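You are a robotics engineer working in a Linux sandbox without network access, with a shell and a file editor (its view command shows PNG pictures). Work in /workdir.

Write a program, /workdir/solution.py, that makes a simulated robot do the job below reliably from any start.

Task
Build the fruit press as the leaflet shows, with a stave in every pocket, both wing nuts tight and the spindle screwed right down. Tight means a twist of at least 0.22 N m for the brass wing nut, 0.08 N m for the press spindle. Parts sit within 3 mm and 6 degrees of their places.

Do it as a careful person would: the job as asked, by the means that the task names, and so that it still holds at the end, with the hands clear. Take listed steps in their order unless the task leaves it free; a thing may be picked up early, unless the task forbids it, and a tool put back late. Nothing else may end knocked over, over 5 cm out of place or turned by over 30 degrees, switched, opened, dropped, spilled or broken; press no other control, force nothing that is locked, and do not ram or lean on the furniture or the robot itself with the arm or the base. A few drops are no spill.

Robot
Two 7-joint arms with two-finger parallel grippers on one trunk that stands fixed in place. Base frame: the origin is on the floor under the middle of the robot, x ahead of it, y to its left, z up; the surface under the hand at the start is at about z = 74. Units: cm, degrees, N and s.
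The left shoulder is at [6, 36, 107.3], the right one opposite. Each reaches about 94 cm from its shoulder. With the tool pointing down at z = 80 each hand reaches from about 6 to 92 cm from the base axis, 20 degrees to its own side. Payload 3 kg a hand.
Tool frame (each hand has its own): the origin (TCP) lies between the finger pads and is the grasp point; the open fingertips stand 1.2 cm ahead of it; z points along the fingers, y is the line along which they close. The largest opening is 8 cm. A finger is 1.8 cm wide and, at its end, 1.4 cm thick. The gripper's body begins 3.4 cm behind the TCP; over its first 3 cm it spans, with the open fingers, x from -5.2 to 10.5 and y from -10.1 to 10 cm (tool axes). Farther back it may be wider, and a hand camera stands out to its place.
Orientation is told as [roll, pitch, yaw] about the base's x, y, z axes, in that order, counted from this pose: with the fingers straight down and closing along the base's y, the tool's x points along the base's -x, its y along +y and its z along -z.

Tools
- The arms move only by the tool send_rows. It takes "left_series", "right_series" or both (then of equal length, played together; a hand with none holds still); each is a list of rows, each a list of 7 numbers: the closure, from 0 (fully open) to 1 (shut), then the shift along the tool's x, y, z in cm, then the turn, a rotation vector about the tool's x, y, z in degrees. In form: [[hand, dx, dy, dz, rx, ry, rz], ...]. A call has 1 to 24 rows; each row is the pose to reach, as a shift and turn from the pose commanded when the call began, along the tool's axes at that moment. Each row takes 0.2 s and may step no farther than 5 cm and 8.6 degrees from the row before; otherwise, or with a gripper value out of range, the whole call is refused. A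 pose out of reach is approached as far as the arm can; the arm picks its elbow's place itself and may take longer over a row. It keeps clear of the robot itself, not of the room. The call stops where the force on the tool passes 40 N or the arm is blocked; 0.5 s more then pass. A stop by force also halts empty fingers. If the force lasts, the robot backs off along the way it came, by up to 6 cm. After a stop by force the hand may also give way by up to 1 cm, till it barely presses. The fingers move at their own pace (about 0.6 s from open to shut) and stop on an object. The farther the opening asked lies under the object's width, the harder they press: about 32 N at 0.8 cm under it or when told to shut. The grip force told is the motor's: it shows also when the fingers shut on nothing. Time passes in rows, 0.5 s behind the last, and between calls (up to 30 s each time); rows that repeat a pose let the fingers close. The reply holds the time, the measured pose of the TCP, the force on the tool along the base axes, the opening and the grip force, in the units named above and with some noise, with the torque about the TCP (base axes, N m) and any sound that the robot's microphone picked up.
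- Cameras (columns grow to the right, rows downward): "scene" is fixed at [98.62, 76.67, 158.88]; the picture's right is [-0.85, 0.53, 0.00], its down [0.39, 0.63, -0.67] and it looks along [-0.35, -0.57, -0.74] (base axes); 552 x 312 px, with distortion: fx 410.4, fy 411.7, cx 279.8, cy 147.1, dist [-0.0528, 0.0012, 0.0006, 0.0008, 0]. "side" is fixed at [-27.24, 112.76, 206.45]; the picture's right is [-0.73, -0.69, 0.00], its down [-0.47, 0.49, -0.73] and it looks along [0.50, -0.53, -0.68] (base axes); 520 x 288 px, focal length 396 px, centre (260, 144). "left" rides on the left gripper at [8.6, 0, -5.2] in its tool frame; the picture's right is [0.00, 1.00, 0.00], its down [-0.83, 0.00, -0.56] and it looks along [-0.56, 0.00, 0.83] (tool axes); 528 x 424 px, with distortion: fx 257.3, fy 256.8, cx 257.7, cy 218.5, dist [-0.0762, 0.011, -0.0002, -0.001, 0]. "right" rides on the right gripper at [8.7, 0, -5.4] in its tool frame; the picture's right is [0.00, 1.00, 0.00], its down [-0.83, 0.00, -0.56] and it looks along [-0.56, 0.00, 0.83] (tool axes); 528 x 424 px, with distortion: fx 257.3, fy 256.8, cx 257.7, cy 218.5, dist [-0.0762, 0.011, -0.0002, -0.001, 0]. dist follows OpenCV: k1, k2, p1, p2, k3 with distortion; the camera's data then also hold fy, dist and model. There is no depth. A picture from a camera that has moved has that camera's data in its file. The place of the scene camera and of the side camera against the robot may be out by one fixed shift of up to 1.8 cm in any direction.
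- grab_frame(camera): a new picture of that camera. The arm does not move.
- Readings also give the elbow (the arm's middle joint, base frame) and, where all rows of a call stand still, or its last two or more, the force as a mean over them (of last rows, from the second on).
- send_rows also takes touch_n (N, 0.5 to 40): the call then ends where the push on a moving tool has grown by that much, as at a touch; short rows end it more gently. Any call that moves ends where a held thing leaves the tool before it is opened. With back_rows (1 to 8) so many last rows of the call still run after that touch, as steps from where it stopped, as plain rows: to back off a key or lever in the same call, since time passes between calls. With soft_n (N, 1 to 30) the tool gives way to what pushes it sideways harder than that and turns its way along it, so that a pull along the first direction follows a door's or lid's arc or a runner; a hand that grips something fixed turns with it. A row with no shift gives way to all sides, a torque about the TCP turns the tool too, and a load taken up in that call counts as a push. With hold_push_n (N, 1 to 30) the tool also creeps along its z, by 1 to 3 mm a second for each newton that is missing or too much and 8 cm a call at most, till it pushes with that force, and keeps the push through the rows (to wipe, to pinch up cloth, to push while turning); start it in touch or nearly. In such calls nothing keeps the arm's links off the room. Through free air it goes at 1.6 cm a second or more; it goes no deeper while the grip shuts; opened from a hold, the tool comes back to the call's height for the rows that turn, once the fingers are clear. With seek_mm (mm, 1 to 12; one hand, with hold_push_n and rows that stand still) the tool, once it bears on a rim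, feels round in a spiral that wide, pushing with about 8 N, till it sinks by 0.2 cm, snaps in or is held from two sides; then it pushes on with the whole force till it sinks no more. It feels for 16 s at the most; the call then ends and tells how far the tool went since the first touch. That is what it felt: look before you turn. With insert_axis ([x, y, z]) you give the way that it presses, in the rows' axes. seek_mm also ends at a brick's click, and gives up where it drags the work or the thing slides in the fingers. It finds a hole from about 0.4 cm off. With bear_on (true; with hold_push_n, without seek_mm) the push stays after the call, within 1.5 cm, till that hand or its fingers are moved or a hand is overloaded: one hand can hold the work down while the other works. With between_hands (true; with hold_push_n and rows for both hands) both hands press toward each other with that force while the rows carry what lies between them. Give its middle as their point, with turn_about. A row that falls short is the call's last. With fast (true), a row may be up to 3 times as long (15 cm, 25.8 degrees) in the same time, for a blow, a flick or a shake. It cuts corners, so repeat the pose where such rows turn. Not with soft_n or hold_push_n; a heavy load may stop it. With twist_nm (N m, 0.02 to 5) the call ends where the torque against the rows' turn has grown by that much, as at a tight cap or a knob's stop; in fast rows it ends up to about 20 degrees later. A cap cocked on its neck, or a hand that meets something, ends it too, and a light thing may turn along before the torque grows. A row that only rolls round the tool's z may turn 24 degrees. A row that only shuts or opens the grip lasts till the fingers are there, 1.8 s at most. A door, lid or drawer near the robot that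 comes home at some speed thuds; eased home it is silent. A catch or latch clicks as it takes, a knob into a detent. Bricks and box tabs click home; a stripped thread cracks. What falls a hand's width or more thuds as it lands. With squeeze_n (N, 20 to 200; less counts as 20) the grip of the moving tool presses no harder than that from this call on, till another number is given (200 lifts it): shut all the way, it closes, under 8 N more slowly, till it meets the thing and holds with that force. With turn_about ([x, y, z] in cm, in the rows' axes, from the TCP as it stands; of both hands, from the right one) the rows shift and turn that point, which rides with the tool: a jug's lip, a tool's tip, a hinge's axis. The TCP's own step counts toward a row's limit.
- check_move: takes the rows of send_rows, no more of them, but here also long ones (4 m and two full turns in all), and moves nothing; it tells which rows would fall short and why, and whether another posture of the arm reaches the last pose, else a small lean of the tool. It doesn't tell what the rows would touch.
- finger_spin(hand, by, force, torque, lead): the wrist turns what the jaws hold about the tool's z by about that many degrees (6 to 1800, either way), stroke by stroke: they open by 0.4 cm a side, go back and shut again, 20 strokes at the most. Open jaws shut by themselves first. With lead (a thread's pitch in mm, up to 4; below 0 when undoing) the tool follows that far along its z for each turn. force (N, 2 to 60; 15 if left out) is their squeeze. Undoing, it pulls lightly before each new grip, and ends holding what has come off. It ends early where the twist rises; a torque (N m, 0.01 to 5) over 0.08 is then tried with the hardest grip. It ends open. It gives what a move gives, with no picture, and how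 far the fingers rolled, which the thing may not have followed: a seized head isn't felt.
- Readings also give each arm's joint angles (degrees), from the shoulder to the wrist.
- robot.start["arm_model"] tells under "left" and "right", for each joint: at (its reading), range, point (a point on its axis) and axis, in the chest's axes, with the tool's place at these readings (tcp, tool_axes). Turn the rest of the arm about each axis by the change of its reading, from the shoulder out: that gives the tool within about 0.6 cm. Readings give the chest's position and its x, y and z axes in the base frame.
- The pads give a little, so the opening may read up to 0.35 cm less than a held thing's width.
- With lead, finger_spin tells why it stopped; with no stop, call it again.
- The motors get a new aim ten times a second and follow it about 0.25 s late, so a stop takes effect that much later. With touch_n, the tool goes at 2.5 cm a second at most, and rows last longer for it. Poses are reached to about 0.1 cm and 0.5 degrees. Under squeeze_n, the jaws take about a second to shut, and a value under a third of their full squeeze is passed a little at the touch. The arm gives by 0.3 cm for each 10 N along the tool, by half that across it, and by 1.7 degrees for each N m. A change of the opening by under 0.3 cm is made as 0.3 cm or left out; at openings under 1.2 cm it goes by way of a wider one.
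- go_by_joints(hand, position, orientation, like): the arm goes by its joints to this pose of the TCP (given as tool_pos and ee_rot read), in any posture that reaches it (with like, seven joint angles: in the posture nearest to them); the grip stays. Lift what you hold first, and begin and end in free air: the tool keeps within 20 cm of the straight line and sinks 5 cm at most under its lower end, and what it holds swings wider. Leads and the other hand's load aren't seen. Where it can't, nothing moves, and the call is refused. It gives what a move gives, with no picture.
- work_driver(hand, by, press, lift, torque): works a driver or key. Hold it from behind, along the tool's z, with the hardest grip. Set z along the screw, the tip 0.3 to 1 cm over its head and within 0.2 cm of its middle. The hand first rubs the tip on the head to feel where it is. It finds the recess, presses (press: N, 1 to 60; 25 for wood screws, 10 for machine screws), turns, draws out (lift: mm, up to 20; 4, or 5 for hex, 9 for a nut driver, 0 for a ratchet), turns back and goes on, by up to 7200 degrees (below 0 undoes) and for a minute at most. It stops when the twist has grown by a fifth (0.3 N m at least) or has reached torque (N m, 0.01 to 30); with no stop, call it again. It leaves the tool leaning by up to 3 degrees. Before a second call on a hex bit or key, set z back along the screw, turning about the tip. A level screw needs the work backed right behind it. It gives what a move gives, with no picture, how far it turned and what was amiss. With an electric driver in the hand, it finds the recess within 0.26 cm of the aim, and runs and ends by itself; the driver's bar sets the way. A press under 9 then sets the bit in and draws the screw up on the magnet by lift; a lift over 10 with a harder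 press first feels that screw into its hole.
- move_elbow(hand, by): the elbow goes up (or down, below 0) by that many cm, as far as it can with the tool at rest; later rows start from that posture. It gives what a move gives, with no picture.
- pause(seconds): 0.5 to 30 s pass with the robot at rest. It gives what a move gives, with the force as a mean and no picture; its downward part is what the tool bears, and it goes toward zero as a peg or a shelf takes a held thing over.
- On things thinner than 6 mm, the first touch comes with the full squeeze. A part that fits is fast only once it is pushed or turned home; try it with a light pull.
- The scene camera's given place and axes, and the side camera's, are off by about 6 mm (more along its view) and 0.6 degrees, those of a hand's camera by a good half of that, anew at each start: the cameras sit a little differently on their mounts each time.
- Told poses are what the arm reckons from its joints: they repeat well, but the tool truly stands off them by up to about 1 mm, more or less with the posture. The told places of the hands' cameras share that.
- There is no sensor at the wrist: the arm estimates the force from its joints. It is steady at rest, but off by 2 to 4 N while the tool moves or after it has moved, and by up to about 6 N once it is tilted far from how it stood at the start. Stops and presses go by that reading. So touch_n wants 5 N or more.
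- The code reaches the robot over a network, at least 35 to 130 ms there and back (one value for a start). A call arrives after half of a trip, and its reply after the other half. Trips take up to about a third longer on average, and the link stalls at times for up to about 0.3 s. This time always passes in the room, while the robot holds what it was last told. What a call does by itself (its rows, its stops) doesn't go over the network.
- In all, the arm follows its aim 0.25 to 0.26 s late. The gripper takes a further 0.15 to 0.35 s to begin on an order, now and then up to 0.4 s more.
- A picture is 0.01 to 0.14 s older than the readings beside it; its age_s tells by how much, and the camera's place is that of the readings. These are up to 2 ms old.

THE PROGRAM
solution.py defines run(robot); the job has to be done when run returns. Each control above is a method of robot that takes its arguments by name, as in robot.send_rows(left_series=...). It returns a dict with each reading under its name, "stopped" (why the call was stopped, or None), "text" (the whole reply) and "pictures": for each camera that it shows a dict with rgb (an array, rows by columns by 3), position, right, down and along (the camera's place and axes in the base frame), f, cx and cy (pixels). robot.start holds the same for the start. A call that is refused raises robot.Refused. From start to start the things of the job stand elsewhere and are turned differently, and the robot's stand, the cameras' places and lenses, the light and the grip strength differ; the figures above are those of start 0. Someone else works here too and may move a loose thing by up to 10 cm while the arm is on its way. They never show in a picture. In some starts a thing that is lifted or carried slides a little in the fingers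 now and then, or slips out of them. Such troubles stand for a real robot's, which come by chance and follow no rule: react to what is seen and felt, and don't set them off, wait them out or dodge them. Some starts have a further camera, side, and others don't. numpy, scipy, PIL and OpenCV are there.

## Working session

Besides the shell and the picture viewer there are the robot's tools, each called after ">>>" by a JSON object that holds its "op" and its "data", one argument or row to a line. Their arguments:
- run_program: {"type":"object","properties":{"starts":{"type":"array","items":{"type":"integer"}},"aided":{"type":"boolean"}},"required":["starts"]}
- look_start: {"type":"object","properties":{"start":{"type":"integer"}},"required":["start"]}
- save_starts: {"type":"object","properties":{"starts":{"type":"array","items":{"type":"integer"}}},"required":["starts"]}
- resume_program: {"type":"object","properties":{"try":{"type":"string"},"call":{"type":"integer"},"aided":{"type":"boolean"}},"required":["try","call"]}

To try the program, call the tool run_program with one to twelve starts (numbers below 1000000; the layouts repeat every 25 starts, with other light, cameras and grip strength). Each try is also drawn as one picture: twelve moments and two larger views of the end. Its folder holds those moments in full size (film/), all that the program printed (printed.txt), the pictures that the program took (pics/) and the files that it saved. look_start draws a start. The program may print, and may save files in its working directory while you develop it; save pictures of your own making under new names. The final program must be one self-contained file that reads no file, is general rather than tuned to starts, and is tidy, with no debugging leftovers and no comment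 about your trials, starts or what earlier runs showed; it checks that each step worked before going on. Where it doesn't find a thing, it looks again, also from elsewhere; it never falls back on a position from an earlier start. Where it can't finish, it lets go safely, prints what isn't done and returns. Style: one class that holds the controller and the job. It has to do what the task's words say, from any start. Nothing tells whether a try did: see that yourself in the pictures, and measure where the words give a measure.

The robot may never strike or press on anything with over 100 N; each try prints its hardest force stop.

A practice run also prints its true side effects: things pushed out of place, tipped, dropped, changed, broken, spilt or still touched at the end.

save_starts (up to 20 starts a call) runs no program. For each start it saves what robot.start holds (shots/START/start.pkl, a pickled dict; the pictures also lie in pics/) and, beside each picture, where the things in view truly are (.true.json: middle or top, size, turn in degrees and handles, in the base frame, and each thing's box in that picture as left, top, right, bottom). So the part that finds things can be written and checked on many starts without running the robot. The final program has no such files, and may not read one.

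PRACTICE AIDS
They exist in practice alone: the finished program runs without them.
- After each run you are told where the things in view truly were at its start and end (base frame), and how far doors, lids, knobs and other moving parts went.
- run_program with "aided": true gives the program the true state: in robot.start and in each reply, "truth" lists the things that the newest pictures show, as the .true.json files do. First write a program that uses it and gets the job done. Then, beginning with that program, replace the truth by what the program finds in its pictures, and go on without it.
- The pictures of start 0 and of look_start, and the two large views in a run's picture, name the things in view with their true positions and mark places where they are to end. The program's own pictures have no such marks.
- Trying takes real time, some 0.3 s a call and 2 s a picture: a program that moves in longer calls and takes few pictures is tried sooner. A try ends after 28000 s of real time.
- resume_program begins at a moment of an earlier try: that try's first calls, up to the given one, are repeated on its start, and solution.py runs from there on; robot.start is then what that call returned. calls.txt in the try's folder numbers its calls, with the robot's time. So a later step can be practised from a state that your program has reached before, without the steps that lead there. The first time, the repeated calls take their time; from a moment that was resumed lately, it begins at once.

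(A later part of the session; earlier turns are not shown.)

```bash
cd /workdir && ls && wc -l src/*.py && cat mk.sh
```

```text
__pycache__
dev
mk.sh
pics
runs
shots
solution.py
src
start0
tmp
    96 src/1_geometry.py
   281 src/2_shapes.py
   287 src/3_vision.py
   144 src/4_room.py
   151 src/5_arms.py
   322 src/6_eyes.py
   239 src/7_handling.py
   308 src/8_job.py
    34 src/9_main.py
  1862 total
#!/bin/bash
# mk.sh [experiment]: builds solution.py; with an experiment file adds tracing
cd /workdir; if [ -z "$1" ]; then cat src/[0-9]*.py > solution.py; else cat src/[0-9]*.py dev/trace.py "$@" > solution.py; fi; python3 -m py_compile solution.py && wc -l solution.py
```

```bash
cd /workdir && cat src/8_*.py
```

```text
    # ------------------------------------------------------------ the job

    def pan_room(self, pose, terrain):
        outline = SOLIDS["pan"][SOLIDS["pan"][:, 2] == 0][::6]
        points = transform(pose, outline)
        return terrain.distance[cells(points)].min(), points[:, 0].min() - self.front

    def workplace(self, cleared=()):
        """The easiest slide of the pan to where the left hand reaches every pocket, the right hand both posts, and the
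        loose parts can still be taken; those named are to be cleared out of its way. None if there is no such slide."""
        pan, others, with_pan = self.things["pan"].pose, self.terrain("pan", *cleared), self.terrain(*cleared)

        def cost(pose):
            posts = transform(pose, [(POST, 0, 0), (-POST, 0, 0)])
            right = np.linalg.norm((posts - SHOULDERS["right"])[:, :2], axis=1).max()
            left = np.linalg.norm((pose[:3, 3] - SHOULDERS["left"])[:2]) + POCKET_RADIUS
            room, edge = self.pan_room(pose, others)
            if max(right, left) > 78.5 or edge < 0.5:
                return math.inf
            return (0.4 * max(0, right - 73) ** 2 + 0.4 * max(0, left - 73) ** 2 + 0.5 * max(0, 6 - room) ** 2 + max(0, 3 - edge) ** 2
                    + 0.25 * apart(pose, pan) + abs(wrapped(yaw_of(pose) - yaw_of(pan))) / 20 + 3 * (pose is not pan))

        goals = [pan] + [nudged(pan, np.r_[dx, dy, 0, 0, 0, turn])
                         for dx in range(-26, 5, 2) for dy in range(-16, 13, 2) for turn in range(-90, 91, 15)]
        costs, tight = np.array([cost(goal) for goal in goals]), min(1.5, self.pan_room(pan, others)[0] - 0.2)
        holds = [(grasp.cost + awkwardness(hand, pan @ grasp.tool, grasp.opening, with_pan), hand, grasp)
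                 for hand in SHOULDERS for grasp in grasps_of("pan")]
        holds = sorted((hold for hold in holds if hold[0] < math.inf), key=lambda hold: hold[0])
        loose = [name for name in SEATS if not self.things[name].carrier and name not in cleared and self.takeable(name, self.terrain("pan", name))]
        for k in np.argsort(costs)[:min(400, (costs < 40).sum())]:
            way = [between(pan, goals[k], share) for share in np.linspace(0, 1, 16)]
            if min(self.pan_room(pose, others)[0] for pose in way) < tight:
                continue
            hold = next((hold for hold in holds if all(awkwardness(hold[1], pose @ hold[2].tool, 6.0, others) < 5 for pose in way[::3])), None)
            if k and not hold:
                continue
            moved = SimpleNamespace(kind="pan", pose=goals[k])
            blocked = next((name for name in loose if not self.takeable(name, terrain_of(self.known("pan", name, *cleared) + [moved]))), None)
            if not blocked:
                return SimpleNamespace(hold=hold if k else None, goal=goals[k], way=way, cost=costs[k])
            loose.sort(key=lambda name: name != blocked)
        return None

    def draw_pan_in(self):
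        """Pulls the pan by the near side of its wall, when it is too far off for a hand to get in between its posts."""
        pan, others, with_pan, pulls = self.things["pan"].pose, self.terrain("pan"), self.terrain(), []
        for angle in range(15, 360, 30):
            goal = pan @ frame(5 * heading(angle))
            for hand in SHOULDERS:
                for yaw in (angle + 90, angle - 90):
                    grasp = SimpleNamespace(tool=tool_at(6.0 * heading(angle) + (PAN_RIM - 0.05) * UP, yaw), opening=5.0)
                    cost = awkwardness(hand, pan @ grasp.tool, grasp.opening, with_pan) + max(0.0, 3 - self.pan_room(goal, others)[0])
                    pulls.append((cost - slack(hand, goal @ grasp.tool) / 4, hand, grasp, goal))
        cost, hand, grasp, goal = min(pulls, key=lambda pull: pull[0])
        if cost == math.inf:
            raise RuntimeError("the pan can't be reached")
        self.slide_pan(hand, grasp, goal, 0.0)

    def place_pan(self):
        """Takes the pan towards its workplace; tells whether it stood there already."""
        if not self.takeable("pan", self.terrain()):
            self.draw_pan_in()
        plan = self.workplace()
        if plan is None or plan.cost > 20:
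            small = ("first nut", "second nut", "spindle")
            plan = self.workplace(small) or plan
            if plan is None:
                raise RuntimeError("there is no place for the pan that both hands reach")
            swept = [SimpleNamespace(kind="pan", pose=pose) for pose in plan.way]
            distance = terrain_of(swept).distance
            for name in small:
                if distance[cells(transform(self.things[name].pose, SOLIDS[self.things[name].kind]))].min() < 4:
                    self.calibrate("right")
                    if not self.bring_near(name, None, None, terrain_of(self.known(name) + swept)):
                        raise RuntimeError(f"the {name} is in the pan's way")
        if plan.hold:
            self.slide_pan(*plan.hold[1:], plan.goal, 8.0)
        return not plan.hold

    def slide_pan(self, hand, grasp, goal, opening):
        """Slides the pan with the fingers spread in its well or shut on its wall, taking much of its weight off the table."""
        pan = self.things["pan"]
        self.opening[hand] = 8.0
        self.travel(hand, raised(pan.pose @ grasp.tool, 13))
        self.confirm("pan", self.look(hand))
        self.opening[hand] = grasp.opening
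        self.settle(hand, raised(pan.pose @ grasp.tool, 12))
        self.move(hand, raised(pan.pose @ grasp.tool, 3))
        if self.lower(hand, pan.pose @ grasp.tool, 10, 0.5) > 0.3:
            self.move(hand, raised(self.aim[hand], 12))
            self.lose("pan", "the hand met something above the pan")
        self.grip(hand, opening)
        self.move(hand, raised(self.aim[hand], 0.6), 0.3, free=False)
        steps = math.ceil(max(apart(pan.pose, goal) / 0.8, abs(wrapped(yaw_of(goal) - yaw_of(pan.pose))) / 3))
        hold = inverse(pan.pose) @ self.aim[hand]
        self.follow(hand, [between(pan.pose, goal, k / steps) @ hold for k in range(1, steps + 1)], free=False)
        self.move(hand, raised(self.aim[hand], -0.6), 0.3, free=False)
        moved = self.tool(hand) @ inverse(grasp.tool)
        self.shift("pan", upright(*moved[:2, 3], TABLE, yaw_of(moved)))
        self.grip(hand, grasp.opening)
        self.move(hand, raised(self.aim[hand], 13))
        self.find("pan")

    def prepare_pan(self):
        """Slides the pan into reach, calibrates the cameras on it and measures the other things anew."""
        for _ in range(3):
            if self.place_pan():
                break
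        for hand in SHOULDERS:
            self.calibrate(hand)
        for name in ("beam", "hoop", "rack", "plate", "drain"):
            self.measure(name, self.first_views)
        for name in ("block", "first nut", "second nut", "spindle"):
            if not self.inspect(name, 2):
                self.find(name)

    def seats(self, name):
        return [self.things["pan"].pose @ seat for seat in SEATS[name]]

    def terrain_at(self, name):
        """The table as it will be at a part's turn, with the parts before it in the press."""
        before = list(SEATS)[:list(SEATS).index(name)]
        return terrain_of(self.known(name, *before) + [SimpleNamespace(kind=self.things[part].kind, pose=self.seats(part)[0]) for part in before])

    def spindle_seats(self, base, depth):
        """The spindle's poses that deep in its block, or in the beam's nut on the pan."""
        top = BLOCK_TOP if base == "block" else POST_SHOULDER + BUSH_TOP
        return [self.things[base].pose @ upright(z=top - depth, yaw=yaw) for yaw in range(0, 360, 15)]

    def lay_out(self):
        """While there is still room, moves each part that the growing press would box in."""
        self.put_back()
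        for name in 2 * ("first nut", "second nut", "spindle") + ("beam", "plate", "hoop"):
            thing, later = self.things[name], self.terrain_at(name)
            lying = name == "spindle" and lean_of(thing.pose) > 45
            goals, grasps = (self.spindle_seats("pan", SPINDLE_FOOT), None) if lying else (self.seats(name), fitting_grasps(thing.kind))
            if self.plan(name, goals, grasps, terrain=later) or (lying or thing.kind not in THREADS) and self.takeable(name, later):
                continue
            if name == "spindle" and not lying:
                self.turn_in_block(later)
            else:
                self.bring_near(name, goals, grasps, later)

    def stand(self, name, base, goals, depth, full_depth):
        """Stands a part in a hole of the base; a leaning hand only sets its foot in, lets it slide down the fingers and draws back."""
        kind, holder = self.things[name].kind, self.things[base]
        seat = inverse(holder.pose) @ self.fetch(name, goals)
        hand = self.load.hand
        for x, y in SEARCH:
            self.present(base, seat, depth + 3)
            if self.insert(holder.pose @ seat @ upright(0.15 * x, 0.15 * y), depth, 6):
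                if lean_of(self.aim[hand]) < 10:
                    self.lower(hand, raised(self.aim[hand], depth - full_depth - 0.3), 6)
                self.load = None
                self.note(name, kind, raised(holder.pose @ seat, depth - full_depth), base)
                self.grip(hand, 5.0)
                if lean_of(self.aim[hand]) > 10:
                    self.move(hand, frame(-4.5 * heading(bearing(self.aim[hand][:3, 2]))) @ self.aim[hand], 0.4)
                return self.move(hand, raised(self.aim[hand], 6))
        raise RuntimeError(f"the {name} does not go into the {base}")

    def turn_in_block(self, later):
        """Sets the standing spindle into its block anew, turned so that it can later be taken by its top."""
        goals = [goal for goal, rest in zip(self.spindle_seats("block", SPINDLE_FOOT), self.spindle_seats("block", HUB_BOTTOM))
                 if self.plan("spindle", self.seats("spindle"), fitting_grasps("spindle"), rest, later)]
        if self.plan("spindle", goals):
            self.stand("spindle", "block", goals, SPINDLE_FOOT, HUB_BOTTOM)

    def choose_stave(self, name):
        """Gives the name to the loose stave that is easiest to have; tells whether that one can go straight into its pocket."""
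        self.put_back()
        loose = sorted((thing for thing in self.known() if thing.kind == "stave" and thing.carrier != "pan"), key=lambda thing: thing.misses)
        strays = [thing for thing in loose if not thing.carrier]
        for thing in strays:
            if self.gap_to(["pan"], transform(thing.pose, SOLIDS["stave"])) < 1:
                self.bring_near(thing.name, None, None)
        ready = next((thing for thing in loose if self.plan(thing.name, self.seats(name), fitting_grasps("stave"))), None)
        named = self.things[name]
        chosen = ready or max(strays, key=lambda thing: self.takeable(thing.name, self.terrain(thing.name)), default=named)
        named.name, chosen.name = chosen.name, name
        self.things.update({thing.name: thing for thing in (named, chosen)})
        return bool(ready)

    def ready_stave(self, name):
        """Sees to it that the stave of that name stands upright: when only fallen ones are left, one is stood in the rack."""
        held = self.load and self.load.name == name
        if self.load.grasp.fits if held else self.fitted(name) or self.choose_stave(name):
            return
        if not held and not self.things[name].lost and not self.inspect(name, 3):
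            self.lose(name, f"the {name} is not where it was seen")
        depth, others = 1.2, [thing.name for thing in self.known(name) if thing.kind == "stave"]
        goals = [raised(pose, RACK_TOP - RACK_FLOOR - depth) @ flip for base, pose in self.homes(name)
                 if base == "rack" and self.gap_to(others, pose[None, :3, 3]) > 2 for flip in STAVE_FLIPS]
        self.stand(name, "rack", goals, depth, RACK_TOP - RACK_FLOOR)
        if not self.find(name) or not self.things[name].carrier:
            raise RuntimeError(f"the {name} does not stand in the rack")

    def fit_part(self, name):
        """Fetches a part, lowers it into its seat and lets go; where it lands on a rim, it tries a little aside."""
        pan, kind = self.things["pan"], self.things[name].kind
        if kind == "stave":
            self.ready_stave(name)
        if self.fitted(name):
            return
        height, depth, force = {"drain": (5, PAN_RIM - PAN_FLOOR, 8), "stave": (14, PAN_RIM - PAN_FLOOR, 8), "hoop": (7, HOOP_LIP, 8),
                                "plate": (12, 7.0, 8), "beam": (6, POST_TIP - POST_SHOULDER, 12)}[kind]
        seat = inverse(pan.pose) @ self.fetch(name, self.seats(name), fitting_grasps(kind))
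        hand, aside = self.load.hand, (0, -8, 0) if kind == "beam" else 3 / POCKET_RADIUS * seat[:3, 3] * (1, 1, 0)
        for x, y in SEARCH:
            self.present("pan", seat, height, aside)
            if self.insert(pan.pose @ seat @ upright(0.12 * x, 0.12 * y), depth, force):
                self.let_go()
                self.note(name, kind, pan.pose @ seat, "pan")
                if not self.shown_at(name, pan.pose @ seat, [self.look(hand)])[1]:
                    self.lose(name, f"the {name} is not seen in its place")
                return
        raise RuntimeError(f"the {name} does not go in")

    def right_nut(self, name):
        """Takes a nut that lies on its side by the tips of its wings, and tips it so far that it settles on its foot."""
        goals = [raised(spot @ frame(axes=rotation((-78, 0, 0))), 0.4) for spot in self.free_spots(name, self.terrain(name))[:80]]
        goal = self.fetch(name, goals)
        self.travel(self.load.hand, goal @ inverse(self.load.hold))
        self.let_go()
        if not self.find(name) or lean_of(self.things[name].pose) > 30:
            raise RuntimeError(f"the {name} does not stand on its foot")

    def fasten(self, name):
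        thing = self.things[name]
        if name == "spindle" and (not self.load.grasp.fits if self.load else lean_of(thing.pose) > 45):
            if not self.load and not self.inspect("pan"):
                self.lose("pan", "the pan is not where it was seen")
            self.stand(name, "pan", self.spindle_seats("pan", SPINDLE_FOOT), SPINDLE_FOOT, THREAD_DEPTH)
        elif not self.load and not thing.lost and lean_of(thing.pose) > 30:
            self.right_nut(name)
        self.screw_down(name, self.start_thread(name))

    def start_thread(self, name):
        """Sets a threaded part on its mate, unless it stands there already, and gets its thread to catch; returns the hand."""
        thing, pan, start = self.things[name], self.things["pan"], SEATS[name][0]
        seated, depth = self.fitted(name), THREADS[thing.kind].depth
        self.fetch(name, self.seats(name), fitting_grasps(thing.kind))
        hand = self.load.hand
        if seated:
            place = upright(*(pan.pose @ start)[:2, 3], thing.pose[2, 3], yaw_of(thing.pose))
            self.move(hand, place @ inverse(self.load.hold), 0.15, free=False)
            if self.catch_thread(name, place):
                return hand
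        seat = start @ upright(yaw=STROKE_START - wrist_of(hand, pan.pose @ start @ inverse(self.load.hold))[1])
        for x, y in SEARCH:
            self.present("pan", seat, depth + 3.5)
            if self.insert(pan.pose @ seat @ upright(0.12 * x, 0.12 * y), depth, 6) and self.catch_thread(name, pan.pose @ start):
                return hand
        raise RuntimeError(f"the thread of the {name} does not catch")

    def catch_thread(self, name, place):
        """Turns a threaded part under a light push and pulls at it: if it holds, it is noted at that place, and if not, it is lifted off."""
        hand, kind = self.load.hand, self.things[name].kind
        self.roll(hand, wrist_of(hand, self.aim[hand])[1] - STROKE_START)
        self.roll(hand, STROKE_START - STROKE_END, 15, hold_push_n=5, twist_nm=0.6)
        self.aim[hand] = self.tool(hand)
        self.send(hand, [np.eye(4)] * 2)
        if self.move(hand, raised(self.aim[hand], 1.0), 0.1, free=False, touch_n=9):
            yaw, self.load = yaw_of(self.tool(hand) @ self.load.hold), None
            self.note(name, kind, upright(*place[:3, 3], yaw), "pan")
            return True
        self.move(hand, raised(self.aim[hand], THREADS[kind].depth + 1), 0.5, free=False)
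        return False

    def screw_down(self, name, hand):
        """Turns a part half a turn at a time till it holds its twist; between strokes the fingers rise over its handle."""
        thing = self.things[name]
        grasp, thread = grasps_of(thing.kind)[0], THREADS[thing.kind]

        def check(sound, trouble):
            if not sound:
                self.grip(hand, 4.5)
                self.move(hand, raised(self.aim[hand], 5))
                self.things["pan"].lost = True
                self.lose(name, trouble)

        for _ in range(30):
            stroke = 20 + (wrist_of(hand, thing.pose @ grasp.tool)[1] - STROKE_END - 20) % 180
            self.grip(hand, 4.5)
            if thread.rise:
                self.move(hand, raised(self.aim[hand], thread.rise))
            self.roll(hand, wrist_of(hand, self.aim[hand])[1] - STROKE_END - stroke)
            self.settle(hand, tool_at(transform(thing.pose, grasp.tool[:3, 3]), yaw_of(self.aim[hand])), within=0.08)
            check(abs(self.grip(hand, 0) - grasp.width + 0.1) < 0.4, f"the fingers missed the {name}")
            snug = self.roll(hand, stroke, 10, twist_nm=0.33)
            sunk = thread.pitch * (stroke + STROKE_END - wrist_of(hand, self.tool(hand))[1]) / 360
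            thing.pose = upright(*thing.pose[:2, 3], max(TABLE + thread.home, thing.pose[2, 3] - sunk), yaw_of(self.tool(hand)))
            check("force on the tool" not in self.reading["text"], f"the {name} pushed the hand aside")
            for _ in range(5 * snug):
                twist = self.try_twist(hand)
                thing.pose = upright(*thing.pose[:3, 3], yaw_of(self.tool(hand)))
                if twist > thread.twist:
                    check(thing.pose[2, 3] - TABLE - thread.home < 3 * thread.pitch, f"the {name} is tight before it is down")
                    return self.move(hand, raised(self.aim[hand], 5))
                self.grip(hand, 0)
        raise RuntimeError(f"the {name} does not get tight")

    def try_twist(self, hand):
        """Turns on a little and opens the fingers; the fall of the torque and the arm's springing back both tell the twist that was held."""
        self.roll(hand, 6, 2)
        torque, wound = self.reading[hand + "_torque"][2], self.tool(hand)
        self.grip(hand, 4.5)
        return (torque - self.reading[hand + "_torque"][2] + rotvec(inverse(wound) @ self.tool(hand))[2] / ARM_GIVE) / 2
```

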